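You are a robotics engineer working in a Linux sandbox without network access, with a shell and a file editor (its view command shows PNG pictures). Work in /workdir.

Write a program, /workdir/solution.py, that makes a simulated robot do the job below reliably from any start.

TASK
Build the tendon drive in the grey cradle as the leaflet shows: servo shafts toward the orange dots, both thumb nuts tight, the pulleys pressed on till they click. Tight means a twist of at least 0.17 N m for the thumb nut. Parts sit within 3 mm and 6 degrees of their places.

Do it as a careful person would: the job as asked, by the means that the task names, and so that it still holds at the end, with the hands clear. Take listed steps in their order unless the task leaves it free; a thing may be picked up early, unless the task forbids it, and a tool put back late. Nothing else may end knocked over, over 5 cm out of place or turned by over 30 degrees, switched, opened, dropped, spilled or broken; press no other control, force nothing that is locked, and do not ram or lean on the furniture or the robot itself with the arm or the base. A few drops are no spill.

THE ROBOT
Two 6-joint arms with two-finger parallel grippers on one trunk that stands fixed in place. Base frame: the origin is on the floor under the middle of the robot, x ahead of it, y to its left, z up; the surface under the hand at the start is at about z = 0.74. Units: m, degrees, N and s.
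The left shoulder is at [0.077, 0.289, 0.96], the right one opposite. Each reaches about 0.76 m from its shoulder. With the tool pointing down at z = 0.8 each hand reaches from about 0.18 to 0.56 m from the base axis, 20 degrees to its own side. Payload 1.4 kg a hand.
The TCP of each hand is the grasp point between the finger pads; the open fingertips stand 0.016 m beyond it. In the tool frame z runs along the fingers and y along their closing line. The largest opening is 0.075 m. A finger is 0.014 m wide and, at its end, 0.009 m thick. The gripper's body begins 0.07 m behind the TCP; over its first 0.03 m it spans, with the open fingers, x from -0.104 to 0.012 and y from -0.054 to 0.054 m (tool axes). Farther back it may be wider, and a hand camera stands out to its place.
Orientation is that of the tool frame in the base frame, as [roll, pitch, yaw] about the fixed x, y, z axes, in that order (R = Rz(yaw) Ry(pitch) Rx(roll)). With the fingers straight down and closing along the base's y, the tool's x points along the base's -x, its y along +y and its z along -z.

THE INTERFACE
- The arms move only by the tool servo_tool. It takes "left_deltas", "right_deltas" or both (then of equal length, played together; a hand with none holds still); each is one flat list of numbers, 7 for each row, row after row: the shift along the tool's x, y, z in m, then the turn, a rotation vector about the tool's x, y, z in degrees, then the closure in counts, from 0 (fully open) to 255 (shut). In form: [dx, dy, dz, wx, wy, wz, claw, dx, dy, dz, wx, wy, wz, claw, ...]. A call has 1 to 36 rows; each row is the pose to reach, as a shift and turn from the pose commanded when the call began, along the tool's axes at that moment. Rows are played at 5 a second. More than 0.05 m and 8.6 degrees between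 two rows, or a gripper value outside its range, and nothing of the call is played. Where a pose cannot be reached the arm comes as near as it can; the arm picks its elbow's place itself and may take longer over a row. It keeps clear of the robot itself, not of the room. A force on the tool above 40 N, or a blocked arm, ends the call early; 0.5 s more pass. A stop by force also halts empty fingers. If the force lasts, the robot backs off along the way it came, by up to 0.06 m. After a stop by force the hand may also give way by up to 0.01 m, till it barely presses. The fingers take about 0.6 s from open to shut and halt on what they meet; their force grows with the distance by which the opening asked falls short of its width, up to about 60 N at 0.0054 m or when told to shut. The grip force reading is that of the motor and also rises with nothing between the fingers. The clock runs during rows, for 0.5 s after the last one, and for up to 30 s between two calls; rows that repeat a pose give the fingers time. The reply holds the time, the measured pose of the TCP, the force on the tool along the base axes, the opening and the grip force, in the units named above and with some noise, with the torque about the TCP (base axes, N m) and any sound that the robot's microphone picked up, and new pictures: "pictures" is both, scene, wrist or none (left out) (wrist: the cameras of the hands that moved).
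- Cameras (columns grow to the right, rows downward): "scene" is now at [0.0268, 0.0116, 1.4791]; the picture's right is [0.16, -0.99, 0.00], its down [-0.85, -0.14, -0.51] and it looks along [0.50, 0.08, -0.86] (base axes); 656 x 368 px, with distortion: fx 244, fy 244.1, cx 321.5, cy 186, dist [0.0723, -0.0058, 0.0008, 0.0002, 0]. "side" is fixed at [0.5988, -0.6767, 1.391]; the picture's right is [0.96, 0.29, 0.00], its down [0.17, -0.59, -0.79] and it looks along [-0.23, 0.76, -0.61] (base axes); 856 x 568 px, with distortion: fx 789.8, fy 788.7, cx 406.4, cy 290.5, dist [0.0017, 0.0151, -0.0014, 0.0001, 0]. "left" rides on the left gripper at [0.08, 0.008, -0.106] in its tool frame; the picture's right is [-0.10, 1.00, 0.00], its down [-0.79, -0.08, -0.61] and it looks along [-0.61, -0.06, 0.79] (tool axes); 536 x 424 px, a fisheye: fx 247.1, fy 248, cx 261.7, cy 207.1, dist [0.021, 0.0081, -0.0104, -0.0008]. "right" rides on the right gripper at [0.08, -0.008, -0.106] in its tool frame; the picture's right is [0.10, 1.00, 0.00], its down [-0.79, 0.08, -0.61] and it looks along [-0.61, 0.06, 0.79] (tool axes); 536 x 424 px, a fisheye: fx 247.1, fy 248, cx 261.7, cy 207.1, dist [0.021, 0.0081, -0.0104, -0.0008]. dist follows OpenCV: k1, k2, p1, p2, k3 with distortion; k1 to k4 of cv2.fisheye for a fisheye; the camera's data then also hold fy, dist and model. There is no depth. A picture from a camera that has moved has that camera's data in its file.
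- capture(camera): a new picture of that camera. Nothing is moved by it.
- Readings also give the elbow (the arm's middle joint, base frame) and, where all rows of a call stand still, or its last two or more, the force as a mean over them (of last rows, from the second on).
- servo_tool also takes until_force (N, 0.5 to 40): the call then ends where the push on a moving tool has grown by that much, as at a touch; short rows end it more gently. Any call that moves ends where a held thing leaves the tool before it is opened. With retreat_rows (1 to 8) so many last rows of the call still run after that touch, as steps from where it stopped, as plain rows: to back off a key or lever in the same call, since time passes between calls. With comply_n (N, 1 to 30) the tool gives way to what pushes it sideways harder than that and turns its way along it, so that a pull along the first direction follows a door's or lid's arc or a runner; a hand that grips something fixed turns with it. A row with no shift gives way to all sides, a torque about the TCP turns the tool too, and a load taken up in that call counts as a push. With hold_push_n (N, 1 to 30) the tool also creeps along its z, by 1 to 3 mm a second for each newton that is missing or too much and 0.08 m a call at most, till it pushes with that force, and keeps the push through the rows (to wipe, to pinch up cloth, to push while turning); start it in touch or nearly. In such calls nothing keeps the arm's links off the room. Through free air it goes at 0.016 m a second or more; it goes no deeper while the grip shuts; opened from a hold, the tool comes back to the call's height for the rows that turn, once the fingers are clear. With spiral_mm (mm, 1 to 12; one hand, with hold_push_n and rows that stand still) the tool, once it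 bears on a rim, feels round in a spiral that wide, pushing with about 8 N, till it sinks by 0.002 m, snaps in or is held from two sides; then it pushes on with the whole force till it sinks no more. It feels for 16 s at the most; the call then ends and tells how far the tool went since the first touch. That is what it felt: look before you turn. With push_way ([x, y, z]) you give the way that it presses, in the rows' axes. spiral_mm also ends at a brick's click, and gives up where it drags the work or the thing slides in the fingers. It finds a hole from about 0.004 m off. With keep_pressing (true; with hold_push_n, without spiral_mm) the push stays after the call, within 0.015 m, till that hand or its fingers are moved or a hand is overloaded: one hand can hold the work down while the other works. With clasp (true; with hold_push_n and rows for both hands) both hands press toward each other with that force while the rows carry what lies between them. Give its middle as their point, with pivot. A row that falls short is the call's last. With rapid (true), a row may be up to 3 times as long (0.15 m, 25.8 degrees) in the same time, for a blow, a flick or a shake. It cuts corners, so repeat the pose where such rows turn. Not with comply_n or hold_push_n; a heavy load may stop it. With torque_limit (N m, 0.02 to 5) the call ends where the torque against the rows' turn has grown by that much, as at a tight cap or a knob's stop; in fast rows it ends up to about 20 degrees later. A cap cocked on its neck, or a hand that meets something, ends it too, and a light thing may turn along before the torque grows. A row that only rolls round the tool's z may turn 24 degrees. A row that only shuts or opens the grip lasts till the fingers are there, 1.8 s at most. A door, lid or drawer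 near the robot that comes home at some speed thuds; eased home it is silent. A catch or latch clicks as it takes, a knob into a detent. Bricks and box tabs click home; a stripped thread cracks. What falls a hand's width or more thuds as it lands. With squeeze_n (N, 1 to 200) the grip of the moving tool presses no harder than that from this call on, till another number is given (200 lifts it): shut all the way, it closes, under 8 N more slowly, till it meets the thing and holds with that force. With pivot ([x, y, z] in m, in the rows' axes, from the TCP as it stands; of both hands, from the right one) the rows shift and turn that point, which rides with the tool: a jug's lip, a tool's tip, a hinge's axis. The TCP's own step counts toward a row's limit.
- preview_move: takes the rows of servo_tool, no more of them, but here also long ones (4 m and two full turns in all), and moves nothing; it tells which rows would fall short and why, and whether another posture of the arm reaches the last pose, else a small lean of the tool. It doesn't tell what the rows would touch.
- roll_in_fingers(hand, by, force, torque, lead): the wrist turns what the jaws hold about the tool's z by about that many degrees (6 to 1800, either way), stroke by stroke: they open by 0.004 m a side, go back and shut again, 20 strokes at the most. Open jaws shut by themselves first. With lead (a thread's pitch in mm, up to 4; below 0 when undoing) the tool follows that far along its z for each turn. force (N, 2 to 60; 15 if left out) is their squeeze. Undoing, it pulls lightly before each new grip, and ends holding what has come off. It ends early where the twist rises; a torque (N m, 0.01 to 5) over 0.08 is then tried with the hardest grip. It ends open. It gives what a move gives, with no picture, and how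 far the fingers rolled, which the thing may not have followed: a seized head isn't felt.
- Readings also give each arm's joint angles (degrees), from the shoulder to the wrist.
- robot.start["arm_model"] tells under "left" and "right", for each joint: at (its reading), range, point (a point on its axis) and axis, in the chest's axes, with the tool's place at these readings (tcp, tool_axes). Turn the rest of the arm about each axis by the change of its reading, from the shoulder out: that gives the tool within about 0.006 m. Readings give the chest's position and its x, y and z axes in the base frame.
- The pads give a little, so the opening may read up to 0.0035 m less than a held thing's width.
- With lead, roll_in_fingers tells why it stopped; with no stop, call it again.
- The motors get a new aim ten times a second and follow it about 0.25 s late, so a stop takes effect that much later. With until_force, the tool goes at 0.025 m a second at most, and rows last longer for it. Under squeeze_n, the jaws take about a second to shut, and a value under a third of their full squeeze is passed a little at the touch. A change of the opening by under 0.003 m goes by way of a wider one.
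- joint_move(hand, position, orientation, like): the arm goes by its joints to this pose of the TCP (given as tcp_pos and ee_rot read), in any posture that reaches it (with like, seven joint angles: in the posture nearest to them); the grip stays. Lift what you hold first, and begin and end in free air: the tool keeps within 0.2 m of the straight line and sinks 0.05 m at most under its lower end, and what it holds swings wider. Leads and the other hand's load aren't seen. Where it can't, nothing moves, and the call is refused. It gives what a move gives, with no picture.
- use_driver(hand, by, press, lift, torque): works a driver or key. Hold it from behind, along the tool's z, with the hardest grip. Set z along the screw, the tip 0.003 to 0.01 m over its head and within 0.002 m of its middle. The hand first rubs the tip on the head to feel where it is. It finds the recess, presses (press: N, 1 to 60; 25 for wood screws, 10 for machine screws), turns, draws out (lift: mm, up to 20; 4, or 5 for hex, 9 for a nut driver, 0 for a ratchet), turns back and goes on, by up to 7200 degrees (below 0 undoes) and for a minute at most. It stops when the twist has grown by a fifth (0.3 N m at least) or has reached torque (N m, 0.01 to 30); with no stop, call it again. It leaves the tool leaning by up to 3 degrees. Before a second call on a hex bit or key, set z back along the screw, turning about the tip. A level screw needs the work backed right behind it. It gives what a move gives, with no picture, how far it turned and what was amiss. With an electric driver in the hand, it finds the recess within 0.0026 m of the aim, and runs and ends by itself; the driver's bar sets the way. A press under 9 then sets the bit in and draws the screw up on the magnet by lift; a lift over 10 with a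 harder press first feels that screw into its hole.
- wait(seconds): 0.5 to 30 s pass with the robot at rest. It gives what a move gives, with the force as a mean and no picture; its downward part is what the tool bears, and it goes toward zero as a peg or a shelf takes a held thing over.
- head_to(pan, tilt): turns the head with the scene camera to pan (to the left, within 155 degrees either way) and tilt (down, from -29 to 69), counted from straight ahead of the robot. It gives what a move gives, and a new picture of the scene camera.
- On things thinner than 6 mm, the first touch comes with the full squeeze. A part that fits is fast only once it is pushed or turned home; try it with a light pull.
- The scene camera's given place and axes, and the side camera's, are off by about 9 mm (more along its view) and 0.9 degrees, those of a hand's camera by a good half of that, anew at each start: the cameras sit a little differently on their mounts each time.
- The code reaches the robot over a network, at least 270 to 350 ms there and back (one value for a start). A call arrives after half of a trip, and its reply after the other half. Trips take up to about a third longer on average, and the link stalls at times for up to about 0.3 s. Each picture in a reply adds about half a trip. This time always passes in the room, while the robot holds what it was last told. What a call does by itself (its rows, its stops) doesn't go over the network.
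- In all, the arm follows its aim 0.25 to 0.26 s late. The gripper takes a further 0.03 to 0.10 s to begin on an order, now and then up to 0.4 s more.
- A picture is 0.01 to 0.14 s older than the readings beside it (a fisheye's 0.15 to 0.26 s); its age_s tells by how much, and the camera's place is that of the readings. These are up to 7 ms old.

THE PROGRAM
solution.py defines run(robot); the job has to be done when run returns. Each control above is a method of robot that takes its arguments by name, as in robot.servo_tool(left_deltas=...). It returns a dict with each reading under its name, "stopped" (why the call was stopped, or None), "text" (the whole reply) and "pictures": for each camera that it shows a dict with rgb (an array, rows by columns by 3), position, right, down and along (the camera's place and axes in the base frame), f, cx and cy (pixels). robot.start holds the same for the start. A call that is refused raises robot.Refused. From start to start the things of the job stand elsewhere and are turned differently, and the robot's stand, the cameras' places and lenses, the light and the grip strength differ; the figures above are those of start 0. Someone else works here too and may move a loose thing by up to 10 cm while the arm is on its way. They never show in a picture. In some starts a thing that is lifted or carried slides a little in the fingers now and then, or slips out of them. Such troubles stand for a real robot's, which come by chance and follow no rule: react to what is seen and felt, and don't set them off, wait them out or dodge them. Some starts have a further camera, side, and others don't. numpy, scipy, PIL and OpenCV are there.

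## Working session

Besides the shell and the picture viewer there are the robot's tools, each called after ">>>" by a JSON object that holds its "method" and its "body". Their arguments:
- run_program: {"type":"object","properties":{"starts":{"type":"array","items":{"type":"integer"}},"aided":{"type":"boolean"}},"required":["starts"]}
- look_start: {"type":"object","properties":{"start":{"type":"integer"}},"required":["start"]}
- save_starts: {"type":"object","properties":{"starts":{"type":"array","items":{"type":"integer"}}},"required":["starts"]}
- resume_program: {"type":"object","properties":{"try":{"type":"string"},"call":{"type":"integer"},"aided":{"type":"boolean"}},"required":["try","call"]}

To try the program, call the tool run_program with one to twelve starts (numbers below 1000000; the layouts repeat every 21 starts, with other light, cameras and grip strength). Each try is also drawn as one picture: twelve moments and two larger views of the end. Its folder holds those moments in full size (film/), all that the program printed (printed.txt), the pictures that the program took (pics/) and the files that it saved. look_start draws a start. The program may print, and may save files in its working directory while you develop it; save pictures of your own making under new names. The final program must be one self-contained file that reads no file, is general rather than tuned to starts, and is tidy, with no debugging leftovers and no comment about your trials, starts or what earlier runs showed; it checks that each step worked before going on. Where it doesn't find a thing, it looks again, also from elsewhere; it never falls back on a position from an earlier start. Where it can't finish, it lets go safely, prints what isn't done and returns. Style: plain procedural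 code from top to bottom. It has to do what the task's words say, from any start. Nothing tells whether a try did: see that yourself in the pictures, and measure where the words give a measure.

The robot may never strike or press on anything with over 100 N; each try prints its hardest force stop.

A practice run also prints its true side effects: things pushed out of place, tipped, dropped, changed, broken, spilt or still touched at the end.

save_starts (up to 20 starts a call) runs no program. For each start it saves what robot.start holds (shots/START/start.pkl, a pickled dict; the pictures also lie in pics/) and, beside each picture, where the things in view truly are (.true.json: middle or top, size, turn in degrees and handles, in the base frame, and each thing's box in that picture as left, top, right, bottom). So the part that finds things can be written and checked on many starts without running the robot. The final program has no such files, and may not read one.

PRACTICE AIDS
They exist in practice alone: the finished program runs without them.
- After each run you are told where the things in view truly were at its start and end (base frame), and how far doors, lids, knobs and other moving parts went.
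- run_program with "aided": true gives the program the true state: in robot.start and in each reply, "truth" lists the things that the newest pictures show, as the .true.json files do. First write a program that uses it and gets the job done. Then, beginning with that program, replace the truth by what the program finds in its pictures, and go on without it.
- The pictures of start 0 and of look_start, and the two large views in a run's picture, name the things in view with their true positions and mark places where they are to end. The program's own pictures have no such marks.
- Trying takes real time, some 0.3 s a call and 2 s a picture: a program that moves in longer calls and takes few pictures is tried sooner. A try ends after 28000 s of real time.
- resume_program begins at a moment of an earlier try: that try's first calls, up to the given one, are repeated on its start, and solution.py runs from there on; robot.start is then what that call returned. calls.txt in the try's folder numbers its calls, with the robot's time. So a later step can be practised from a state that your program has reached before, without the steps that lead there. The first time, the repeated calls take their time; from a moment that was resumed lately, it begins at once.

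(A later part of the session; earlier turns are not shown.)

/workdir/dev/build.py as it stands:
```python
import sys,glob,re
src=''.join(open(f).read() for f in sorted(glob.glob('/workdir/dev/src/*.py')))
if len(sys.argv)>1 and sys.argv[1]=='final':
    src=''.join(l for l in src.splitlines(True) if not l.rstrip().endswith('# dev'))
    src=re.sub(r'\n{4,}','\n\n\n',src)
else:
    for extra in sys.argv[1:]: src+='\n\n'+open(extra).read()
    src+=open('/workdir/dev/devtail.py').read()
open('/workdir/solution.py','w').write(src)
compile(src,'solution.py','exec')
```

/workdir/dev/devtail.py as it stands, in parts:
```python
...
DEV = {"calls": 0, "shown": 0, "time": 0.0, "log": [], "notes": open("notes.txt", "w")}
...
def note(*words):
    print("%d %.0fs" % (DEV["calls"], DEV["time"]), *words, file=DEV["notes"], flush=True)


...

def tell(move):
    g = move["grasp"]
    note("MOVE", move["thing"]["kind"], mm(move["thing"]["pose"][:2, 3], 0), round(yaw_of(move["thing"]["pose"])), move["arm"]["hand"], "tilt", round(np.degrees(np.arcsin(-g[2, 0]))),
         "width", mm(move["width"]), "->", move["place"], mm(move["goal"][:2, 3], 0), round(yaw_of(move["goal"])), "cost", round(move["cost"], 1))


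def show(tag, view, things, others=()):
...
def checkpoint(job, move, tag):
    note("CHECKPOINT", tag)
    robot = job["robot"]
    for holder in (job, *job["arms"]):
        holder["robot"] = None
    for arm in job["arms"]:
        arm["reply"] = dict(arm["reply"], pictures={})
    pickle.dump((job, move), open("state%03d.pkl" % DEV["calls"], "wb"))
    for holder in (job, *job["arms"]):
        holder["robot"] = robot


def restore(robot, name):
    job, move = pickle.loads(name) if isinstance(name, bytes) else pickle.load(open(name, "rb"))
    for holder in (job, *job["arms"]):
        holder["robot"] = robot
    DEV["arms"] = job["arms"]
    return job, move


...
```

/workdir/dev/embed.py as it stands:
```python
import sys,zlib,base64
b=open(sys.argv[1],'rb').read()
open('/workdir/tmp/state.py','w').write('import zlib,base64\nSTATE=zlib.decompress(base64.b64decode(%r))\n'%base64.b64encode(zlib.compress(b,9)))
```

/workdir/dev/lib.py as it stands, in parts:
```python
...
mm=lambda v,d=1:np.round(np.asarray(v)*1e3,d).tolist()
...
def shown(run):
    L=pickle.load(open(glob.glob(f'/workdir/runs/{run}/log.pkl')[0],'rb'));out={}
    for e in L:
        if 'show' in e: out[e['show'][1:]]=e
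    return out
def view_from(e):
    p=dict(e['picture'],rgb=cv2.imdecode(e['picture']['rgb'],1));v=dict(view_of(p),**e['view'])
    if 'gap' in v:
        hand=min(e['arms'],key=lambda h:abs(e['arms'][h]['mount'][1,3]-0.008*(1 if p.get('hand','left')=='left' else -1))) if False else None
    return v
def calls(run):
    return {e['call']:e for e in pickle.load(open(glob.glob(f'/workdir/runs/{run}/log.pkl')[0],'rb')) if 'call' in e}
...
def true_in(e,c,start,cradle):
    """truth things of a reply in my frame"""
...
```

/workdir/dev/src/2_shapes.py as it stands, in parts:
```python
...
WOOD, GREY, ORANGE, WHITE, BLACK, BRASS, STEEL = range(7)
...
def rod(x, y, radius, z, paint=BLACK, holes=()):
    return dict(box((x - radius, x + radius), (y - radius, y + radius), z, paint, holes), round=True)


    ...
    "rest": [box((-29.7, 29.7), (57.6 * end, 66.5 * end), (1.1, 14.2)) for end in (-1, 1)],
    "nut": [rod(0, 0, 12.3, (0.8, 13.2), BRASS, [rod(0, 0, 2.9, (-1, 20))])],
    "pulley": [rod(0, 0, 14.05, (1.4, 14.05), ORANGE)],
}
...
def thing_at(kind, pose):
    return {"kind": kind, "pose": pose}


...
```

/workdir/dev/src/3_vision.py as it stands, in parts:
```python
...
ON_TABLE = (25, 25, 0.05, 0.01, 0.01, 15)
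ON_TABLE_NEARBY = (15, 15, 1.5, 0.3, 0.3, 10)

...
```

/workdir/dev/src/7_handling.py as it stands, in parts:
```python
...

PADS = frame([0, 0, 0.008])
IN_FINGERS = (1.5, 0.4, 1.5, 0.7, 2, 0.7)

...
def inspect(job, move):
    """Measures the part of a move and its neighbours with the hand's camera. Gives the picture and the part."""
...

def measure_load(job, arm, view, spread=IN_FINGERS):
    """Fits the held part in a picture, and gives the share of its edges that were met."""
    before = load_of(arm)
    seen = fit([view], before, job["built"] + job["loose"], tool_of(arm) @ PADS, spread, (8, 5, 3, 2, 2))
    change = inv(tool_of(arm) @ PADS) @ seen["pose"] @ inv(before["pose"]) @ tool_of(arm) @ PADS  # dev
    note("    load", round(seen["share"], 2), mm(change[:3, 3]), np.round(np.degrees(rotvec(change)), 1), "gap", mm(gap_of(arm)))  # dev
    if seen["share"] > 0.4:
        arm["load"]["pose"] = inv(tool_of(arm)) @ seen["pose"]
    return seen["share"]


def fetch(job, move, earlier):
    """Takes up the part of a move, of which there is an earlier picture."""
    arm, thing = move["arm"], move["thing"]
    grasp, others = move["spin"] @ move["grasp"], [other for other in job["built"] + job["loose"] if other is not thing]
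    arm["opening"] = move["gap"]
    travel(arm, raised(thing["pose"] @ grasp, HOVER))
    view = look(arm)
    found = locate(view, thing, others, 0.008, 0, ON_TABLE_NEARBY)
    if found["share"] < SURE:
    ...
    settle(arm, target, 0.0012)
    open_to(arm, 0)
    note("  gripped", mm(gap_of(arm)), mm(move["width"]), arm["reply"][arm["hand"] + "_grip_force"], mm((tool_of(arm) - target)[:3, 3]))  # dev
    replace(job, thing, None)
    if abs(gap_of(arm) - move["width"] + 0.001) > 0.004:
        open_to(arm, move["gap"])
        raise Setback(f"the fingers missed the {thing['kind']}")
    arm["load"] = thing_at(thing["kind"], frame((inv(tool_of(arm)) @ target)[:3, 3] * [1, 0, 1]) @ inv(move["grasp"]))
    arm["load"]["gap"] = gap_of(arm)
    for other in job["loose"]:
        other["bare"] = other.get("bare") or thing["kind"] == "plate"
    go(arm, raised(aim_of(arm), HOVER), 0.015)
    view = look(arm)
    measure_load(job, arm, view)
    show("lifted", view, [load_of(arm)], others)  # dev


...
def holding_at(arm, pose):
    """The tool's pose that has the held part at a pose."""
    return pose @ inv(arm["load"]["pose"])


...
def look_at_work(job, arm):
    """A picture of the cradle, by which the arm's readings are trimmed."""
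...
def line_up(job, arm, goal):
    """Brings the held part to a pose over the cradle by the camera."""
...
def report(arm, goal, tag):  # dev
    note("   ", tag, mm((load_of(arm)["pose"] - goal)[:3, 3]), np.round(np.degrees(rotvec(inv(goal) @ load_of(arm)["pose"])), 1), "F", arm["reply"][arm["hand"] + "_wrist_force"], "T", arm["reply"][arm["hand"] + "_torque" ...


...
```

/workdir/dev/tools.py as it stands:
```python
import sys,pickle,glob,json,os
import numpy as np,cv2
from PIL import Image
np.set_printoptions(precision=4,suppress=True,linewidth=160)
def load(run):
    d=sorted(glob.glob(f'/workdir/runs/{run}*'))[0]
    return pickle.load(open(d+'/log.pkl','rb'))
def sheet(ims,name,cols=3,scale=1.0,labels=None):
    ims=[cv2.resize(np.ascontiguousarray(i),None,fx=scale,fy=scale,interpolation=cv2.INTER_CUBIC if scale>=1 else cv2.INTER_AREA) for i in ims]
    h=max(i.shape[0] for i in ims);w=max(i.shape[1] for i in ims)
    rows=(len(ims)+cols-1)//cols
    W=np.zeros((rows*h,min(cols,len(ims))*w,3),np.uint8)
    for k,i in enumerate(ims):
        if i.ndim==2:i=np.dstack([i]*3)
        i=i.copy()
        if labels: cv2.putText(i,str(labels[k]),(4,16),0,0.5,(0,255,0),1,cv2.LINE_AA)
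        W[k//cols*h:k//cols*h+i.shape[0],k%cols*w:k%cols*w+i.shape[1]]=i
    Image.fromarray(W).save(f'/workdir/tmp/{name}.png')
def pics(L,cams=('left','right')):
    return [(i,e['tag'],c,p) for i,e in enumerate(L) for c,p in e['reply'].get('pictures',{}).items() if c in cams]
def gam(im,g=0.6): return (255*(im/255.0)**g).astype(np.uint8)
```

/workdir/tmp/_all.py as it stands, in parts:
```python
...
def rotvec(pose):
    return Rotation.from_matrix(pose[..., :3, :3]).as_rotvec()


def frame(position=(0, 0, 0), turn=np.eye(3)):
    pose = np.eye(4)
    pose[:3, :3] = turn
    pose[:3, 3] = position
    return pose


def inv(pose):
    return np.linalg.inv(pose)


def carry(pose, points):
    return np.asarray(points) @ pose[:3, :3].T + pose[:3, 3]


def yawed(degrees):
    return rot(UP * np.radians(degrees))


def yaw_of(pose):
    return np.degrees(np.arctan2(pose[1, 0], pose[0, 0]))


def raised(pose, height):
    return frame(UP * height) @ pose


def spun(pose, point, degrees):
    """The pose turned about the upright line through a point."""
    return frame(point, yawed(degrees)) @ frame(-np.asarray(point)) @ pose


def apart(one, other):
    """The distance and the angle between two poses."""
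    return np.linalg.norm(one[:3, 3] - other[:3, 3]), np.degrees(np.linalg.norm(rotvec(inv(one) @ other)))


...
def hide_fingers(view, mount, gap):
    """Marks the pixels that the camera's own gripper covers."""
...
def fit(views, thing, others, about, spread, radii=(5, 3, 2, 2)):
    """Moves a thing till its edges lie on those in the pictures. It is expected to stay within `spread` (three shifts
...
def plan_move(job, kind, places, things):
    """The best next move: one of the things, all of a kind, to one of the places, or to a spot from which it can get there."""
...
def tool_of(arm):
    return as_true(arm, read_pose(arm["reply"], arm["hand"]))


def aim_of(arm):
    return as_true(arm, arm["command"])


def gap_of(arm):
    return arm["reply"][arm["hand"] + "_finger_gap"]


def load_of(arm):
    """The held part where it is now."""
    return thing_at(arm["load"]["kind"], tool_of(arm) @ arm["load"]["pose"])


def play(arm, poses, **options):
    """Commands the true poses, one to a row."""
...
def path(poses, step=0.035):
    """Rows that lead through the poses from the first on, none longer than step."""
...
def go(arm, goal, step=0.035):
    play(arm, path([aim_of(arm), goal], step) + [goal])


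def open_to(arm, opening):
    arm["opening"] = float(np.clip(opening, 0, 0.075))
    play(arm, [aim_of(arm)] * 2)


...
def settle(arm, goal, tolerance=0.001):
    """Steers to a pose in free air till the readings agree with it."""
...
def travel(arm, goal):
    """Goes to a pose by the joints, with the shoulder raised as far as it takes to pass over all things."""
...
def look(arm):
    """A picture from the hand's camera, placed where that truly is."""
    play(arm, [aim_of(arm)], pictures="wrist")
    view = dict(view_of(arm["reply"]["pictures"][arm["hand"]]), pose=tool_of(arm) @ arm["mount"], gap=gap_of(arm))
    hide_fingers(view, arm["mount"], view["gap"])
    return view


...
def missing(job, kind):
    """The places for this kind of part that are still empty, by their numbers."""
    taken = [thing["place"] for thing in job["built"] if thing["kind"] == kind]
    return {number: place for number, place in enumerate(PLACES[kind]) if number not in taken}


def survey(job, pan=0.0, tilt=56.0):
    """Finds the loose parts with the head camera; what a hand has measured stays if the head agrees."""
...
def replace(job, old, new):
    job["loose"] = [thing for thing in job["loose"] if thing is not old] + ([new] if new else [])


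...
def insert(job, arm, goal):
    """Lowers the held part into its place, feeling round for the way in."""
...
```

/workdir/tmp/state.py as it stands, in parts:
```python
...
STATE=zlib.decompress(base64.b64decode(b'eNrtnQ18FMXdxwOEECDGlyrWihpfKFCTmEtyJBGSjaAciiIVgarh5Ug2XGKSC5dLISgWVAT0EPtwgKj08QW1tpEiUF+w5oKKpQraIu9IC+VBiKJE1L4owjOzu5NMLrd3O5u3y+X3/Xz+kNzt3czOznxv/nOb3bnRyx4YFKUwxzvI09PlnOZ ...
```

```bash
cd /workdir && python3 - <<'E'
p='dev/src/2_shapes.py';s=open(p).read()
s=s.replace('rod(0, 0, 12.3, (0.8, 13.2), BRASS, [rod(0, 0, 2.9, (-1, 20))])','rod(0, 0, 12.2, (3.3, 13.3), BRASS, [rod(0, 0, 3, (-1, 20))])')
s=s.replace('[rod(0, 0, 14.05, (1.4, 14.05), ORANGE)]','[rod(0, 0, 14.05, (1.4, 14.05), ORANGE), rod(0, 0, 2.9, (13.9, 14.1), STEEL)]')
open(p,'w').write(s)
E
cat > tmp/u6.py <<'E'
import sys;sys.path.insert(0,'/workdir/dev')
from lib import *
def measure(view,tool,kind,taken,others,spread,pen):
    about=frame(carry(tool,[0,0,0.008]),yawed(yaw_of(tool[:, 1:])-90))
    F=[dict(fit([view],thing_at(kind,raised(tool@taken,-s)),others,about,spread,(4,3,2,2)),slide=s) for s in (0,0.004,0.008)]
    return max(F,key=lambda f:f['share']-pen*f['slide']),about,F
for run in ('007_start10','007_start0','007_start13','008_start10'):
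    S=shown(run);C=calls(run);cr=None
    for n,e in S.items():
        if 'survey' in n: cr=e['things'][0]['pose'];built=[t for t in e['things'] if t['kind']=='cradle' or 'place' in t];continue
        if not any(k in n for k in ('lifted','line','seated')): continue
        c=C[int(n[:3])];hand='left' if 'left_deltas' in c['words'] else 'right';A=e['arms'][hand]
        v=view_from(e);hide_fingers(v,A['mount'],v['gap']);tool=v['pose']@inv(A['mount']);kind=A['load']['kind']
        T=min([t for t in true_in(e,c,int(run.split('start')[1]),cr) if t['kind']==kind],key=lambda t:apart(t['pose'],tool)[0])
        if 'lifted' in n:
            old=A['load']['pose'];taken=old.copy();taken[:3,3]=(inv(tool)@T['pose'])[:3,3];taken[1,3]=old[1,3]
        f,about,F=measure(v,tool,kind,taken,built+[t for t in e['others'] if t['kind']!='cradle'],(0.6,0.3,2.5,0.5,1.5,0.5),8)
        h={'nut':0.0064,'pulley':0.007,'servo':0.025,'plate':0.0025}[kind]
        err=lambda P:mm((carry(P,[0,0,h])-carry(T['pose'],[0,0,h]))@about[:3,:3])
        print(run[4:],n,kind,'old',err(e['things'][0]['pose']),'new',err(f['pose']),'tilt',round(np.degrees(np.arccos(f['pose'][2,2])),1),T['tilt'],[round(float(g['share']),2) for g in F])
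E
python3 tmp/u6.py
```

```text
start10 037_lifted servo old [1.2, 0.5, -0.7] new [0.2, 0.5, 1.0] tilt 1.2 1 [0.93, 0.95, 0.25]
start10 044_line servo old [-2.9, 0.7, 4.6] new [-2.9, 0.8, 4.3] tilt 2.1 2 [0.35, 0.47, 0.48]
start10 048_line servo old [-3.6, 0.6, 4.3] new [-3.8, 0.7, 4.4] tilt 0.5 1 [0.32, 0.44, 0.38]
start10 053_line servo old [-3.5, -0.2, 3.5] new [-3.8, 0.0, 3.8] tilt 0.6 1 [0.34, 0.54, 0.41]
start10 056_seated servo old [-2.3, -0.2, 3.2] new [-3.3, 0.0, 4.0] tilt 0.6 1 [0.37, 0.52, 0.49]
start10 071_lifted servo old [-0.4, 0.7, 0.5] new [0.1, 0.7, -0.4] tilt 1.1 0 [0.84, 0.79, 0.66]
start10 077_line servo old [-0.0, 0.0, 0.6] new [0.6, -0.0, 0.2] tilt 0.5 0 [0.38, 0.37, 0.3]
start10 082_line servo old [-0.6, 0.1, 0.5] new [-0.1, -0.2, 0.2] tilt 0.4 0 [0.34, 0.33, 0.14]
start10 085_seated servo old [-0.5, 0.3, 0.7] new [0.0, 0.1, -0.2] tilt 0.4 0 [0.31, 0.31, 0.07]
start10 104_lifted servo old [-0.8, 0.4, 0.8] new [-0.1, 0.4, -0.5] tilt 0.2 0 [0.72, 0.62, 0.61]
start10 110_line servo old [0.1, 0.4, 0.5] new [0.4, 0.4, 0.1] tilt 0.3 0 [0.49, 0.5, 0.3]
start10 113_seated servo old [-0.6, -0.0, 0.6] new [-0.2, 0.1, -0.0] tilt 0.7 1 [0.42, 0.42, 0.13]
start10 131_lifted plate old [0.5, 2.2, 2.9] new [0.4, 2.2, 2.9] tilt 0.4 1 [0.72, 0.62, 0.72]
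start10 137_line plate old [-0.3, -0.4, -0.5] new [-0.3, -0.4, -0.5] tilt 0.4 1 [0.74, 0.74, 0.75]
start10 141_line plate old [0.4, -0.4, 0.2] new [0.3, -0.4, 0.2] tilt 0.5 1 [0.76, 0.75, 0.75]
start10 143_line plate old [0.5, -0.1, -0.1] new [0.4, -0.1, -0.2] tilt 0.8 1 [0.75, 0.74, 0.72]
start10 146_seated plate old [0.4, -0.4, -0.5] new [0.4, -0.4, -0.6] tilt 0.9 1 [0.83, 0.77, 0.83]
start0 036_lifted servo old [-1.5, 0.3, -1.3] new [-0.1, 0.3, -3.5] tilt 1.7 1 [0.69, 0.69, 0.55]
start0 041_line servo old [-0.5, -0.6, -0.0] new [1.2, -0.6, -1.6] tilt 0.6 1 [0.38, 0.38, 0.31]
start0 046_line servo old [-0.2, -0.7, -0.8] new [1.0, -0.7, -1.9] tilt 0.4 1 [0.52, 0.51, 0.43]
start0 049_line servo old [-0.0, 0.2, -0.5] new [1.2, 0.3, -1.4] tilt 0.7 1 [0.37, 0.37, 0.3]
start0 052_seated servo old [-0.6, -0.3, 0.3] new [0.8, -0.2, -1.1] tilt 1.4 1 [0.48, 0.48, 0.25]
start0 068_lifted servo old [-0.6, -1.2, 2.9] new [0.6, -1.2, -0.2] tilt 1.4 1 [0.6, 0.56, 0.49]
start0 076_line servo old [0.5, 0.2, 0.4] new [1.6, -0.1, -1.3] tilt 1.0 1 [0.27, 0.13, 0.11]
start0 081_line servo old [0.1, 0.2, 0.7] new [1.2, -0.1, -0.9] tilt 0.7 1 [0.22, 0.09, 0.11]
start0 083_line servo old [0.5, -0.6, 0.5] new [1.5, -0.9, -1.1] tilt 0.8 1 [0.29, 0.14, 0.09]
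start0 086_seated servo old [0.6, -0.3, 0.7] new [1.7, -0.8, -1.5] tilt 2.3 2 [0.31, 0.14, 0.13]
start0 103_lifted servo old [0.8, -1.1, 1.3] new [0.5, -1.1, 1.7] tilt 0.8 0 [0.8, 0.46, 0.42]
start0 110_line servo old [-0.1, -0.1, 0.9] new [-0.2, -0.0, 0.9] tilt 0.7 2 [0.44, 0.24, 0.25]
start0 115_line servo old [-0.2, -0.6, 0.4] new [-0.4, -0.6, 0.5] tilt 1.3 3 [0.44, 0.21, 0.21]
start0 120_line servo old [-0.6, -0.6, 0.4] new [-0.7, -0.5, 0.3] tilt 1.2 3 [0.47, 0.3, 0.3]
start0 123_seated servo old [-0.6, -0.7, 0.7] new [-0.3, -0.4, 0.3] tilt 1.8 3 [0.4, 0.18, 0.14]
start13 037_lifted servo old [-1.4, 8.1, -1.1] new [-0.4, 8.0, -2.5] tilt 0.9 0 [0.7, 0.67, 0.6]
start13 044_line servo old [-1.3, 0.5, 1.4] new [-0.3, 0.3, 0.5] tilt 0.5 0 [0.43, 0.44, 0.26]
start13 047_seated servo old [-1.8, 0.0, 1.2] new [-0.2, -0.2, -1.0] tilt 0.2 0 [0.35, 0.4, 0.22]
start10 012_lifted nut old [0.9, 0.5, 2.2] new [0.4, 0.4, 3.9] tilt 1.3 1 [0.5, 0.01, 0.01]
start10 019_line nut old [4.0, -0.1, -5.7] new [0.4, 0.1, -0.8] tilt 2.5 3 [0.81, 0.0, 0.0]
start10 024_line nut old [4.6, -0.3, -6.7] new [0.4, 0.1, -0.5] tilt 3.9 4 [0.83, 0.0, 0.0]
start10 029_line nut old [4.9, -0.5, -6.8] new [0.4, -0.1, 0.1] tilt 4.9 5 [0.87, 0.86, 0.0]
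start10 034_seated nut old [4.5, -0.2, -6.9] new [-0.1, 0.2, 0.3] tilt 5.0 6 [0.79, 0.79, 0.09]
```

```bash
cd /workdir && python3 - <<'E'
p='dev/src/7_handling.py';s=open(p).read()
old=s[s.index('def measure_load'):s.index('def fetch(')]
new='''def measure_load(job, arm, view):
    """Fits the held part in a picture, allowing for its having slid down in the fingers. Gives the share of edges met."""
    tool, load = tool_of(arm), arm["load"]
    about = frame(carry(tool, PADS), yawed(yaw_of(tool[:, 1:]) - 90))
    fits = [fit([view], thing_at(load["kind"], raised(tool @ load["taken"], -slide)), job["built"] + job["loose"], about, IN_FINGERS, (4, 3, 2, 2))
            for slide in (0, 0.004, 0.008)]
    seen = fits[np.argmax([each["share"] - 0.04 * number for number, each in enumerate(fits)])]
    change = inv(about) @ seen["pose"] @ inv(tool @ load["taken"]) @ about  # dev
    note("    load", [round(each["share"], 2) for each in fits], mm(change[:3, 3]), np.round(np.degrees(rotvec(change)), 1), "gap", mm(gap_of(arm)), truth_miss(arm, seen))  # dev
    if seen["share"] > 0.3:
        load["pose"] = inv(tool) @ seen["pose"]
    return seen["share"]


'''
s=s.replace(old,new).replace('PADS = frame([0, 0, 0.008])','PADS = np.array([0, 0, 0.008])').replace('IN_FINGERS = (1.5, 0.4, 1.5, 0.7, 2, 0.7)','IN_FINGERS = (0.7, 0.3, 2.0, 0.5, 1.5, 0.5)')
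s=s.replace('''    arm["load"]["gap"] = gap_of(arm)
''','''    arm["load"].update(gap=gap_of(arm), taken=arm["load"]["pose"])
''')
open(p,'w').write(s)
p='dev/src/3_vision.py';s=open(p).read()
s=s.replace('ON_TABLE_NEARBY = (15, 15, 1.5, 0.3, 0.3, 10)','ON_TABLE_NEARBY = (15, 15, 1.2, 0.3, 0.3, 10)')
open(p,'w').write(s)
p='dev/devtail.py';s=open(p).read()
s=s.replace('''def tell(move):''','''CP = {0:(.436,0),1:(.486,.05),2:(.436,0),3:(.486,0),4:(.486,.05),5:(.436,0),6:(.385,.15),7:(.436,0),8:(.536,0),9:(.486,.05),10:(.436,.15),11:(.486,.15),12:(.486,0),13:(.385,.05),14:(.486,0),15:(.436,.05),16:(.486,0),17:(.436,.10),18:(.385,.10),19:(.385,.05),20:(.436,.10)}
TRUE_NAMES = {"servo": ("servo", 0.025), "plate": ("clamp plate", 0.0025), "nut": ("thumb nut", 0.0065), "pulley": ("tendon pulley", 0.007)}


def truth_miss(arm, thing):
    truth, job = arm["reply"].get("truth"), DEV.get("job")
    if not truth or not job:
        return ""
    cradle = job["built"][0]["pose"]
    if "CP" not in DEV:
        DEV["CP"] = min(CP.values(), key=lambda p: np.linalg.norm(cradle[:2, 3] - p))
    name, height = TRUE_NAMES[thing["kind"]]
    mine = carry(frame([*DEV["CP"], 0.74]) @ inv(cradle) @ thing["pose"], [0, 0, height])
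    near = [t for t in truth if t["name"] == name]
    if not near:
        return "no truth"
    t = min(near, key=lambda t: np.linalg.norm(mine - t["centre"]))
    return "ERR %s true %s tilt %s" % (mm(mine - t["centre"]), mm(np.subtract(t["centre"], [*DEV["CP"], 0.74 + height]), 1), t["tilt"])


def tell(move):''').replace('''    DEV["arms"] = job["arms"]
''','''    DEV["arms"], DEV["job"] = job["arms"], job
''').replace('''    note("CHECKPOINT", tag)
''','''    note("CHECKPOINT", tag)
    DEV["job"] = job
''')
open(p,'w').write(s)
E
cat > dev/x1.py <<'E'
def twist(arm, axis, degrees, step=8.0, sink=0.0, **options):
    begin = aim_of(arm)
    count = int(np.ceil(abs(degrees) / step))
    play(arm, [raised(spun(begin, axis, degrees * (k + 1) / count), -sink * (k + 1) / count) for k in range(count)], **options)


def run(robot):
    job, _ = restore(robot, STATE)
    kind = "nut"
    survey(job)
    move = plan_move(job, kind, missing(job, kind), [thing for thing in job["loose"] if thing["kind"] == kind])
    for _ in range(2):
        tell(move)  # dev
        arm = move["arm"]
        view, thing = inspect(job, move)
        move = plan_move(job, kind, missing(job, kind), [thing])
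        if move["arm"] is arm:
            break
    tell(move)
    play(arm, [aim_of(arm)], squeeze_n=25)
    fetch(job, move, view)
    arm, goal, entry = move["arm"], move["goal"], 0.012
    travel(arm, raised(holding_at(arm, goal), entry + 0.025))
    measure_load(job, arm, look_at_work(job, arm))
    line_up(job, arm, raised(goal, entry + 0.005))
    checkpoint(job, move, "lined")
    for depth in (0.009, 0.004, 0.0, -0.005):
        go(arm, raised(aim_of(arm), -0.004), 0.004)
        report(arm, goal, "down")
    view = look_at_work(job, arm)
    measure_load(job, arm, view)
    report(arm, goal, "seen")
    show("seated", view, [load_of(arm), *job["built"]], job["loose"])
    checkpoint(job, move, "on")
    for k in range(5):
        twist(arm, goal[:3, 3], -40)
        report(arm, goal, "turned")
    view = look_at_work(job, arm)
    measure_load(job, arm, view)
    show("turned", view, [load_of(arm), *job["built"]], job["loose"])
    checkpoint(job, move, "turned")
E
python3 dev/build.py tmp/state.py dev/x1.py
```

```text
(no output)
```

>>> {"method": "resume_program", "body": {"try": "007_start10", "call": 152, "aided": true}}

```text
start 10: the program ran to its end; ended at 371 s after 31 calls; force stops 0; side effects: wh nut1 is still touched; picture: runs/009_start10/film.png
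truly, at the start (base frame, m): servo middle [0.46, 0.329, 0.765], turned -139.0 degrees; servo middle [0.357, 0.152, 0.765], turned -27.0 degrees; servo middle [0.309, 0.193, 0.765], turned 177.0 degrees; clamp plate middle [0.548, 0.145, 0.756], turned -105.0 degrees; thumb nut middle [0.502, -0.007, 0.746], turned 112.0 degrees; thumb nut middle [0.385, -0.078, 0.746], turned -138.0 degrees; tendon pulley middle [0.406, -0.135, 0.747], turned 80.0 degrees; tendon pulley middle [0.374, 0.245, 0.747], turned -167.0 degrees; tendon pulley middle [0.342, 0.032, 0.747], turned 4.0 degrees; plate rest middle [0.548, 0.145, 0.747], turned -105.0 degrees; folded orange t-shirt middle [0.466, -0.387, 0.792], turned -90.0 degrees; folded orange t-shirt middle [0.466, -0.392, 0.771], turned -89.0 degrees
truly, at the end (base frame, m): servo middle [0.436, 0.112, 0.771], turned -90.0 degrees; servo middle [0.436, 0.188, 0.771], turned -90.0 degrees; servo middle [0.436, 0.15, 0.771], turned 90.0 degrees; clamp plate middle [0.436, 0.151, 0.785], turned -90.0 degrees; thumb nut middle [0.502, -0.007, 0.746], turned 112.0 degrees; thumb nut middle [0.436, 0.065, 0.8], turned 48.0 degrees; tendon pulley middle [0.406, -0.135, 0.747], turned 80.0 degrees; tendon pulley middle [0.374, 0.245, 0.747], turned -167.0 degrees; tendon pulley middle [0.342, 0.032, 0.747], turned 4.0 degrees; plate rest middle [0.548, 0.145, 0.747], turned -105.0 degrees; leaflet middle [0.78, 0.243, 0.873], turned -80.0 degrees; folded orange t-shirt middle [0.466, -0.387, 0.792], turned -90.0 degrees; folded orange t-shirt middle [0.466, -0.392, 0.771], turned -89.0 degrees; folded orange t-shirt middle [0.466, -0.387, 0.75], turned -91.0 degrees
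calls 31 sim 370.6 real 45 cpu 7
```

```bash
cd /workdir && cut -c1-230 runs/009_start10/notes.txt | sed 's/\["left joints allow a turn about the tool.s z of//'
```

```text
1 315s survey [('re', 550.0, 131.0, 0), ('pu', 400.0, -146.0, 0.9), ('pu', 338.0, 25.0, 0.78), ('pu', 376.0, 238.0, 0.77), ('nu', 500.0, -20.0, 1.0), ('nu', 378.0, -88.0, 0.98)]
1 315s MOVE nut [378. -88.] 0 left tilt 0 width 24.4 -> 0 [435.  56.] 79 cost 2.3
3 324s   inspect 0.95 [4.2 1.  0. ] 0
3 324s MOVE nut [382. -87.] 0 left tilt 0 width 24.4 -> 0 [435.  56.] 79 cost 2.3
6 330s   hover 0.83 [381.  -86.7 742.2] [-1.4  0.1  2.2] 0.2
8 333s     settled 2 [ 1.5 -0.8  0.8] 0.38
10 336s     settled 2 [-0.2  0.7 -0. ] 0.16
11 338s   gripped 23.8 24.4 22.4 [ 1.   0.2 -0.7]
13 341s     load [0.46, 0.47, 0.02] [ 0.2 -0.   0.9] [-0.  -0.8  0. ] gap 23.8 ERR [0.4 0.3 3.6] true [ -51.  -228.    45.5] tilt 0
15 345s     work 0.91 [-0.5  0.6 -1.1] [ 0.1 -0.  -0.1]
15 345s     load [0.7, 0.72, 0.04] [0.1 0.  0.7] [-0.  -0.5 -0. ] gap 23.8 ERR [-0.3  0.7 -0.3] true [ -1.  -84.   79.5] tilt 1
19 351s     settled 4 [ 0.2  1.  -1. ] 0.45
20 352s     work 0.95 [-0.1 -0.5  0. ] [ 0.1 -0.  -0. ]
20 352s     load [0.72, 0.71, 0.0] [ 0.1 -0.   0.7] [-0.  -0.2  0. ] gap 23.8 ERR [ 0.   0.5 -1. ] true [  0.  -85.   64.5] tilt 1
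20 352s   lined [-0.   0.5 -1. ] [0.3 0.  0.3]
20 352s CHECKPOINT lined
21 354s     down [ 0.1  1.1 13.6] [0.3 0.  0.3] F [-0.1, -0.5, 0.6] T [-0.01, 0.04, 0.02] : [230.0, 0.0]"]
22 356s     down [-0.7  1.1 10.1] [0.3 0.  0.3] F [-0.4, -0.7, 0.0] T [0.02, 0.07, -0.03] : [230.0, 0.0]"]
23 357s     down [0.  0.7 5.8] [0.3 0.  0.3] F [-1.5, 0.5, 0.8] T [0.07, 0.03, -0.02] : [230.0, 0.0]"]
24 359s     down [0.1 0.5 5.7] [0.2 0.1 0.3] F [-0.5, 0.1, 2.4] T [0.12, 0.04, 0.03] : [230.0, 0.0]"]
25 360s     work 0.93 [0.1 0.4 0.1] [ 0. -0.  0.]
25 360s     load [0.67, 0.66, 0.0] [ 0.1 -0.1  0.6] [-0.  -0.4  0. ] gap 23.8 ERR [ 0.1  0.8 -0.2] true [  0.  -85.   53.5] tilt 0
25 360s     seen [0.1 0.8 5.8] [ 0.2 -0.1  0.3] F [-0.5, 0.3, 2.6] T [0.12, 0.07, 0.04] : [230.0, 0.0]"]
25 360s CHECKPOINT on
26 362s     turned [0.2 0.7 6.2] [ -0.1   0.2 -39.2] F [0.6, -1.1, 1.5] T [0.36, 0.15, 0.1] : [190.0, -40.0]"]
27 364s     turned [ 0.  -0.4  6.5] [  0.    0.1 -79.5] F [3.6, -0.2, 1.9] T [0.03, 0.04, 0.05] : [150.0, -80.0]"]
28 366s     turned [-0.2 -0.8  6.7] [  -0.2   -0.2 -119.5] F [8.7, -4.8, 2.6] T [-0.02, 0.06, 0.1] : [110.0, -120.0]"]
29 368s     turned [-0.4 -0.2  6.3] [   0.5    0.  -159.2] F [4.1, -2.5, 3.9] T [-0.13, -0.11, 0.08] : [70.0, -160.0]"]
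30 370s     turned [-1.3 -0.1  5.4] [  0.    0.5 160.5] F [-7.2, 5.2, 2.2] T [-0.05, -0.08, 0.05] : [30.0, -200.0]"]
31 371s     work 0.96 [ 0.6 -0.3  0. ] [0.2 0.1 0.3]
31 371s     load [0.1, 0.11, 0.01] [ 0.3 -0.   1.4] [-0.   0.1  0. ] gap 23.5 ERR [-0.5 -0.4  0.4] true [  0.  -85.   53.5] tilt 0
31 371s CHECKPOINT turned
```

```bash
cd /workdir && tail -2 runs/009_start10/calls.txt; python3 dev/embed.py runs/009_start10/state031.pkl; cat > dev/x2.py <<'E'
def twist(arm, begin, axis, degrees, step=8.0, sink=0.0, **options):
    count = int(np.ceil(abs(degrees) / step))
    poses = [raised(spun(begin, axis, degrees * (k + 1) / count), -sink * (k + 1) / count) for k in range(count)]
    n = int(170 / step)
    for first in range(0, count, n):
        play(arm, poses[first:first + n], **options)


def nut_truth(arm):
    return [(t["centre"], t["yaw"], t["foot_top_z"]) for t in arm["reply"].get("truth", []) if t["name"] == "thumb nut" and t["centre"][2] > 0.76]


def run(robot):
    job, move = restore(robot, STATE)
    arm, goal = move["arm"], move["goal"]
    axis = goal[:3, 3]
    for stroke in range(8):
        level = load_of(arm)["pose"][2, 3] - goal[2, 3]
        begin = holding_at(arm, raised(goal, level))
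        go(arm, tool_of(arm))
        open_to(arm, 0.034)
        twist(arm, spun(begin, axis, -168), axis, 168, 24, rapid=True) if stroke else twist(arm, spun(begin, axis, -200), axis, 200, 23, rapid=True)
        report(arm, goal, "back")
        open_to(arm, 0)
        report(arm, goal, "shut %.1f" % (gap_of(arm) * 1e3))
        try:
            twist(arm, raised(begin, -0.003), axis, -168, 21 if stroke % 2 else 8, 0.001, rapid=True, torque_limit=0.25)
        except Setback as why:
            note(why, arm["reply"]["text"])
            look(arm)
            note(nut_truth(arm))
            break
        report(arm, goal, "turned")
        look(arm)
        note(nut_truth(arm))
    checkpoint(job, move, "turned")
E
python3 dev/build.py tmp/state.py dev/x2.py
```

```text
182 369.6 s servo_tool
183 370.6 s servo_tool
```

>>> {"method": "resume_program", "body": {"try": "009_start10", "call": 183, "aided": true}}

```text
start 10: the program ran to its end; ended at 483 s after 53 calls; force stops 0; side effects: wh clamp plate is still touched; wh nut1 is still touched; picture: runs/010_start10/film.png
truly, at the start (base frame, m): servo middle [0.46, 0.329, 0.765], turned -139.0 degrees; servo middle [0.357, 0.152, 0.765], turned -27.0 degrees; servo middle [0.309, 0.193, 0.765], turned 177.0 degrees; clamp plate middle [0.548, 0.145, 0.756], turned -105.0 degrees; thumb nut middle [0.502, -0.007, 0.746], turned 112.0 degrees; thumb nut middle [0.385, -0.078, 0.746], turned -138.0 degrees; tendon pulley middle [0.406, -0.135, 0.747], turned 80.0 degrees; tendon pulley middle [0.374, 0.245, 0.747], turned -167.0 degrees; tendon pulley middle [0.342, 0.032, 0.747], turned 4.0 degrees; plate rest middle [0.548, 0.145, 0.747], turned -105.0 degrees; folded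 orange t-shirt middle [0.466, -0.387, 0.792], turned -90.0 degrees; folded orange t-shirt middle [0.466, -0.392, 0.771], turned -89.0 degrees
truly, at the end (base frame, m): servo middle [0.436, 0.112, 0.771], turned -90.0 degrees; servo middle [0.436, 0.188, 0.771], turned -90.0 degrees; servo middle [0.436, 0.15, 0.771], turned 90.0 degrees; clamp plate middle [0.437, 0.15, 0.786], turned -90.0 degrees; thumb nut middle [0.502, -0.007, 0.746], turned 112.0 degrees; thumb nut middle [0.436, 0.065, 0.796], turned 165.0 degrees; tendon pulley middle [0.406, -0.135, 0.747], turned 80.0 degrees; tendon pulley middle [0.374, 0.245, 0.747], turned -167.0 degrees; tendon pulley middle [0.342, 0.032, 0.747], turned 4.0 degrees; plate rest middle [0.548, 0.145, 0.747], turned -105.0 degrees; leaflet middle [0.78, 0.243, 0.873], turned -80.0 degrees; folded orange t-shirt middle [0.466, -0.387, 0.792], turned -90.0 degrees; folded orange t-shirt middle [0.466, -0.392, 0.771], turned -89.0 degrees; folded orange t-shirt middle [0.466, -0.387, 0.75], turned -91.0 degrees
calls 53 sim 483.0 real 145 cpu 2
```

```bash
cd /workdir && cat > dev/n.sh <<'E'
#!/bin/bash
# n.sh run [from] [to]
cut -c1-${W:-220} /workdir/runs/$1/notes.txt | sed 's/\[\"\(left\|right\) joints allow a turn about the tool.s z of//; s/np.float64//g' | awk -v a=${2:-0} -v b=${3:-99999} '($1+0>=a && $1+0<=b) || $1 !~ /^[0-9]+$/'
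E
chmod +x dev/n.sh; dev/n.sh 010_start10
```

```text
4 376s     back [-0.8 -0.3  3.4] [ 0.4 -0.3 -0.1] F [7.6, -2.4, 0.7] T [0.03, 0.13, -0.08] : [230.0, 0.0]"]
5 378s     shut 24.0 [0.2 0.3 2.4] [ 0.2 -0.1  0. ] F [-1.6, 0.7, 0.8] T [-0.06, -0.08, -0.03] : [230.0, 0.0]"]
7 384s     turned [ 0.4 -0.4  3.3] [  -0.3    0.2 -167.5] F [8.6, -6.4, 1.0] T [0.11, 0.01, 0.1] : [60.0, -170.0]"]
8 385s [([0.436, 0.065, 0.799], -119.0, [0.793, 0.806])]
11 391s     back [1.7 2.1 1.1] [ 0.2 -0.   0.2] F [8.6, -4.1, -2.2] T [0.15, 0.04, -0.07] : [230.0, 0.0]"]
12 392s     shut 23.6 [0.3 0.9 0.3] [ 0.  -0.1  0. ] F [1.4, -0.2, -0.8] T [-0.01, 0.03, -0.06] : [230.0, 0.0]"]
13 396s     turned [ 0.5 -0.   0.8] [  -0.6   -0.2 -167.2] F [-5.2, 2.5, 2.0] T [-0.04, -0.01, 0.11] : [60.0, -170.0]"]
14 397s [([0.436, 0.065, 0.799], 76.0, [0.792, 0.805])]
17 402s     back [1.9 3.1 0.3] [-0.2 -0.4  0.3] F [-6.4, 3.5, -0.2] T [-0.01, -0.15, -0.07] : [230.0, 0.0]"]
18 404s     shut 24.0 [0.2 1.6 0.5] [-0.1 -0.2  0. ] F [1.8, 0.3, 0.8] T [0.02, 0.05, -0.03] : [230.0, 0.0]"]
20 412s     turned [ 0.2 -2.4  1.1] [  -0.7   -0.4 -167.5] F [5.4, -4.0, 2.1] T [-0.01, 0.16, 0.06] : [60.0, -170.0]"]
21 413s [([0.436, 0.065, 0.798], -92.0, [0.792, 0.805])]
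24 418s     back [2.7 2.1 0.7] [-0.2 -0.4  0. ] F [6.7, -2.1, 0.6] T [0.01, 0.06, -0.1] : [230.0, 0.0]"]
25 420s     shut 23.7 [0.6 2.2 0. ] [ 0.  -0.4  0.1] F [2.5, -0.8, 1.1] T [0.08, 0.01, -0.01] : [230.0, 0.0]"]
26 424s     turned [ 0.3 -2.4  1.2] [  -1.1    0.1 -167.4] F [5.6, -4.2, 1.4] T [-0.12, -0.19, 0.11] : [60.0, -170.0]"]
27 425s [([0.436, 0.065, 0.798], 106.0, [0.791, 0.804])]
30 430s     back [2.4 1.7 0.9] [-0.2 -0.3  0.2] F [8.2, -2.4, -1.4] T [-0.03, -0.08, -0.13] : [230.0, 0.0]"]
31 432s     shut 23.7 [-0.1  0.7  0.7] [ 0.1 -0.  -0. ] F [5.1, -3.3, 0.4] T [0.11, 0.05, 0.01] : [230.0, 0.0]"]
33 441s     turned [-0.1 -1.3  0.7] [  -0.4   -0.1 -167.2] F [1.2, -0.8, 1.4] T [-0.03, -0.02, 0.09] : [60.0, -170.0]"]
34 442s [([0.436, 0.065, 0.797], -61.0, [0.791, 0.804])]
37 448s     back [2.7 2.3 0.6] [-0.3 -0.5  0. ] F [5.2, -1.5, -0.1] T [0.02, -0.01, -0.06] : [230.0, 0.0]"]
38 449s     shut 23.7 [ 0.3  1.7 -0. ] [-0.1 -0.2  0. ] F [1.3, 0.8, 0.8] T [-0.02, 0.06, -0.03] : [230.0, 0.0]"]
39 453s     turned [-0.  -2.4  1.4] [  -0.9   -0.3 -167.6] F [10.1, -8.9, 0.7] T [0.2, 0.24, 0.08] : [60.0, -170.0]"]
40 454s [([0.436, 0.065, 0.797], 136.0, [0.79, 0.804])]
43 459s     back [2.9 1.8 1.2] [-0.4 -0.2  0.1] F [9.4, -3.7, -1.1] T [0.15, 0.06, -0.07] : [230.0, 0.0]"]
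44 461s     shut 24.1 [0.3 1.6 0.6] [-0.2 -0.2  0. ] F [1.1, -0.8, 1.8] T [0.03, -0.06, 0.03] : [230.0, 0.0]"]
46 470s     turned [ 0.1 -2.1  1.1] [  -0.9   -0.1 -167.5] F [4.7, -3.6, 2.5] T [-0.06, -0.18, 0.09] : [60.0, -170.0]"]
47 471s [([0.436, 0.065, 0.797], -32.0, [0.79, 0.803])]
50 476s     back [2.2 1.3 0.7] [-0.2 -0.3 -0.1] F [6.8, -1.5, 0.1] T [0.01, 0.1, -0.08] : [230.0, 0.0]"]
51 478s     shut 23.8 [0.3 1.5 0.3] [ 0.  -0.2  0. ] F [0.0, -0.3, -0.8] T [-0.05, -0.01, -0.02] : [230.0, 0.0]"]
52 482s     turned [-0.  -2.4  1.4] [  -0.8   -0.3 -167.9] F [10.9, -7.0, 0.0] T [0.14, 0.25, 0.12] : [60.0, -170.0]"]
53 483s [([0.436, 0.065, 0.796], 165.0, [0.79, 0.803])]
53 483s CHECKPOINT turned
```

```bash
cd /workdir && tail -1 runs/010_start10/calls.txt; python3 dev/embed.py runs/010_start10/state053.pkl; python3 - <<'E'
s=open('dev/x2.py').read()
s=s[:s.index('def run')]+'''def run(robot):
    job, move = restore(robot, STATE)
    arm, goal = move["arm"], move["goal"]
    axis = goal[:3, 3]
    for stroke in range(8):
        begin = holding_at(arm, raised(goal, 0.004))
        go(arm, tool_of(arm))
        open_to(arm, 0.034)
        twist(arm, spun(begin, axis, -168), axis, 168, 24, rapid=True)
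        report(arm, goal, "back")
        open_to(arm, 0)
        try:
            twist(arm, begin, axis, -168, 21, 0.0004, rapid=True, torque_limit=0.15)
        except Setback as why:
            note(why, arm["reply"]["text"])
            look(arm)
            note(nut_truth(arm))
            break
        report(arm, goal, "turned")
        look(arm)
        note(nut_truth(arm))
    checkpoint(job, move, "turned")
    go(arm, tool_of(arm))
    open_to(arm, 0.034)
    travel(arm, begin)
    open_to(arm, 0)
    for k in range(14):
        twist(arm, aim_of(arm), axis, -5)
        report(arm, goal, "more")
        if k % 3 == 1:
            look(arm)
            note(nut_truth(arm))
    checkpoint(job, move, "turned")
'''
open('dev/x2.py','w').write(s)
E
python3 dev/build.py tmp/state.py dev/x2.py
```

```text
236 483.0 s servo_tool
```

>>> {"method": "resume_program", "body": {"try": "010_start10", "call": 236, "aided": true}}

```text
start 10: the program ran to its end; ended at 564 s after 53 calls; force stops 0; side effects: wh nut1 is still touched; picture: runs/011_start10/film.png
truly, at the start (base frame, m): servo middle [0.46, 0.329, 0.765], turned -139.0 degrees; servo middle [0.357, 0.152, 0.765], turned -27.0 degrees; servo middle [0.309, 0.193, 0.765], turned 177.0 degrees; clamp plate middle [0.548, 0.145, 0.756], turned -105.0 degrees; thumb nut middle [0.502, -0.007, 0.746], turned 112.0 degrees; thumb nut middle [0.385, -0.078, 0.746], turned -138.0 degrees; tendon pulley middle [0.406, -0.135, 0.747], turned 80.0 degrees; tendon pulley middle [0.374, 0.245, 0.747], turned -167.0 degrees; tendon pulley middle [0.342, 0.032, 0.747], turned 4.0 degrees; plate rest middle [0.548, 0.145, 0.747], turned -105.0 degrees; folded orange t-shirt middle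 [0.466, -0.387, 0.792], turned -90.0 degrees; folded orange t-shirt middle [0.466, -0.392, 0.771], turned -89.0 degrees
truly, at the end (base frame, m): servo middle [0.436, 0.112, 0.771], turned -90.0 degrees; servo middle [0.436, 0.188, 0.771], turned -90.0 degrees; servo middle [0.436, 0.15, 0.771], turned 90.0 degrees; clamp plate middle [0.436, 0.15, 0.786], turned -90.0 degrees; thumb nut middle [0.502, -0.007, 0.746], turned 112.0 degrees; thumb nut middle [0.436, 0.065, 0.794], turned 122.0 degrees; tendon pulley middle [0.406, -0.135, 0.747], turned 80.0 degrees; tendon pulley middle [0.374, 0.245, 0.747], turned -167.0 degrees; tendon pulley middle [0.342, 0.032, 0.747], turned 4.0 degrees; plate rest middle [0.548, 0.145, 0.747], turned -105.0 degrees; leaflet middle [0.78, 0.243, 0.873], turned -80.0 degrees; folded orange t-shirt middle [0.466, -0.387, 0.792], turned -90.0 degrees; folded orange t-shirt middle [0.466, -0.392, 0.771], turned -89.0 degrees; folded orange t-shirt middle [0.466, -0.387, 0.75], turned -91.0 degrees
calls 53 sim 564.2 real 89 cpu 2
```

```bash
cd /workdir && dev/n.sh 011_start10
```

```text
3 485s     back [-1.5 -0.7  1.7] [ 0.1 -0.3 -0.2] F [10.4, -4.3, -1.7] T [-0.01, 0.15, -0.05] : [230.0, 0.0]"]
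5 490s     turned [-0.1  1.6  1.5] [  -0.1    0.7 -167.2] F [-6.1, 4.4, 0.6] T [-0.03, -0.36, 0.08] : [60.0, -170.0]"]
6 491s [([0.436, 0.065, 0.796], -10.0, [0.789, 0.802])]
9 496s     back [-0.3  0.4  1.9] [ 0.2 -0.1 -0.3] F [5.8, -2.5, -1.5] T [0.1, 0.06, -0.09] : [230.0, 0.0]"]
11 501s     turned [0.6 0.2 2.2] [  -0.8    0.5 -167.5] F [8.2, -5.0, 1.6] T [0.12, -0.21, 0.1] : [60.0, -170.0]"]
12 502s [([0.436, 0.065, 0.795], -176.0, [0.789, 0.802])]
15 507s     back [-1.7  1.   1.9] [ 0.2 -0.2 -0.1] F [8.8, -4.7, -1.9] T [-0.06, 0.04, -0.07] : [230.0, 0.0]"]
17 512s     turned [ 0.4 -0.5  1.7] [  -0.5    0.2 -167.8] F [6.2, -5.0, 1.8] T [-0.18, 0.01, 0.08] : [60.0, -170.0]"]
18 513s [([0.436, 0.065, 0.795], 17.0, [0.788, 0.801])]
21 518s     back [-1.7  0.1  1.4] [ 0.5 -0.2  0.1] F [-3.6, 1.2, -0.7] T [-0.03, -0.08, -0.06] : [230.0, 0.0]"]
23 523s     turned [-0.3 -0.6  1.3] [  -0.5    0.1 -167.7] F [5.0, -3.6, -0.3] T [-0.16, -0.07, 0.11] : [60.0, -170.0]"]
24 524s [([0.436, 0.065, 0.794], -150.0, [0.788, 0.801])]
27 529s     back [-0.7  0.6  1.6] [ 0.4 -0.4 -0.1] F [5.4, -1.5, -0.9] T [-0.04, 0.07, -0.09] : [230.0, -10.0]"]
29 534s the left arm was stopped: stopped in row 5 (left hand): the torque grew by the amount asked; the commanded pose is now the measured one time_s: 533.6
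left_tcp_pos: [0.4386, 0.0666, 0.8059]
left_ee_rot: [180.0, -1.7, 176.6]
left_wrist_force: [2.8, -1.3, 0.3]
left_torque: [-0.15, -0.05, -0.12]
left_finger_gap: 0.0232
left_grip_force: 20.4
left_joint angles: [29.0, 58.2, 0.0, 58.1, 65.3, 89.3, 25.6]
left_elbow: [0.2717, 0.1816, 1.0998]
right_tcp_pos: [0.25, -0.2901, 1.12]
right_ee_rot: [179.8, 25.0, 179.7]
right_wrist_force: [-0.1, 0.0, -0.1]
right_torque: [0.03, 0.04, 0.02]
right_finger_gap: 0.0749
right_grip_force: 0.0
right_joint angles: [3.5, -20.9, 0.0, 88.2, 87.7, 91.4, 3.4]
right_elbow: [-0.0148, -0.3023, 1.207]
left joints allow a turn about the tool's z of: [150.0, -90.0]
chest position: [0.0001, -0.0001, 0.9598]
chest axes: [[1.0, 0.0, 0.0], [0.0, 1.0, 0.0], [0.0, 0.0, 1.0]]
head pan, tilt: [-0.1, 56.0]
stopped in row 5 (left hand): the torque grew by the amount asked; the commanded pose is now the measured one
30 535s [([0.436, 0.065, 0.794], 129.0, [0.787, 0.801])]
30 535s CHECKPOINT turned
35 545s     more [ 0.6 -0.7  6.8] [-0.1 -0.2 -3.1] F [4.5, -4.3, -0.6] T [0.03, 0.05, 0.32] : [230.0, -10.0]"]
36 546s     more [-0.  -0.4  6.4] [-0.2 -0.4 -8. ] F [-4.8, 1.9, 0.9] T [-0.01, 0.11, 0.23] : [220.0, -10.0]"]
37 547s [([0.436, 0.065, 0.794], 124.0, [0.787, 0.801])]
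38 548s     more [-0.2 -0.2  6.3] [  0.1  -0.4 -13.1] F [-5.4, 2.6, -0.5] T [0.01, 0.04, 0.2] : [220.0, -20.0]"]
39 549s     more [-0.2 -0.5  6.3] [ -0.1  -0.3 -18.3] F [-4.3, 1.1, -0.8] T [0.0, 0.03, 0.17] : [210.0, -20.0]"]
40 550s     more [-0.4 -0.7  6.4] [ -0.2  -0.2 -23.6] F [-2.9, 1.7, 0.7] T [0.01, 0.1, 0.13] : [210.0, -30.0]"]
41 551s [([0.436, 0.065, 0.794], 124.0, [0.787, 0.801])]
42 552s     more [-0.4  0.   6.6] [ -0.   -0.  -28.9] F [-5.3, 1.9, -0.2] T [0.08, -0.02, 0.13] : [200.0, -30.0]"]
43 553s     more [-0.2 -0.6  6.5] [ -0.2  -0.1 -33.1] F [-2.1, 0.6, 1.1] T [0.11, 0.19, 0.14] : [200.0, -40.0]"]
44 554s     more [-0.3 -0.3  6.5] [  0.    0.  -37.7] F [-5.6, 2.1, 0.8] T [0.08, 0.04, 0.21] : [190.0, -40.0]"]
45 555s [([0.436, 0.065, 0.794], 123.0, [0.787, 0.801])]
46 557s     more [ 1.1 -0.1  6.9] [ -0.2   0.  -42.5] F [-3.1, 1.0, -0.6] T [0.1, 0.17, 0.16] : [190.0, -50.0]"]
47 558s     more [ 1.  -0.1  6.7] [ -0.2   0.2 -47.8] F [-9.4, 6.2, 0.1] T [-0.11, -0.17, 0.13] : [180.0, -50.0]"]
48 559s     more [ 0.9 -0.1  6.6] [ -0.2   0.  -53.6] F [-11.3, 6.1, 1.7] T [0.0, -0.15, 0.21] : [180.0, -60.0]"]
49 560s [([0.436, 0.065, 0.794], 123.0, [0.787, 0.801])]
50 561s     more [ 1.5 -0.1  6.8] [ -0.5   0.2 -58.6] F [-4.3, 2.0, -1.3] T [0.16, 0.16, 0.1] : [170.0, -60.0]"]
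51 562s     more [2.  0.2 6.7] [ -0.5  -0.2 -63.2] F [-6.2, 3.7, -0.3] T [0.02, 0.05, 0.21] : [170.0, -70.0]"]
52 563s     more [2.8 0.2 6.5] [ -0.3  -0.2 -67.5] F [-10.6, 5.0, 0.9] T [-0.06, -0.14, 0.34] : [160.0, -70.0]"]
53 564s [([0.436, 0.065, 0.794], 122.0, [0.787, 0.801])]
53 564s CHECKPOINT turned
```

```bash
cd /workdir && tail -1 runs/011_start10/calls.txt; python3 dev/embed.py runs/011_start10/state053.pkl; python3 - <<'E'
s=open('dev/x2.py').read()
s=s[:s.index('def run')]+'''def run(robot):
    job, move = restore(robot, STATE)
    arm, goal = move["arm"], move["goal"]
    axis = goal[:3, 3]
    begin = holding_at(arm, raised(goal, 0.004))
    go(arm, tool_of(arm))
    open_to(arm, 0.034)
    twist(arm, spun(begin, axis, -67), axis, 67, 24, rapid=True, squeeze_n=200)
    settle(arm, begin)
    open_to(arm, 0)
    note(gap_of(arm), arm["reply"]["left_grip_force"])
    checkpoint(job, move, "turned")
    for k in range(24):
        twist(arm, aim_of(arm), axis, -2 if k < 10 else -5)
        report(arm, goal, "more")
        if k % 2 == 1:
            look(arm)
            note(nut_truth(arm), arm["reply"]["left_torque"])
'''
open('dev/x2.py','w').write(s)
E
python3 dev/build.py tmp/state.py dev/x2.py
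```

```text
289 564.2 s servo_tool
```

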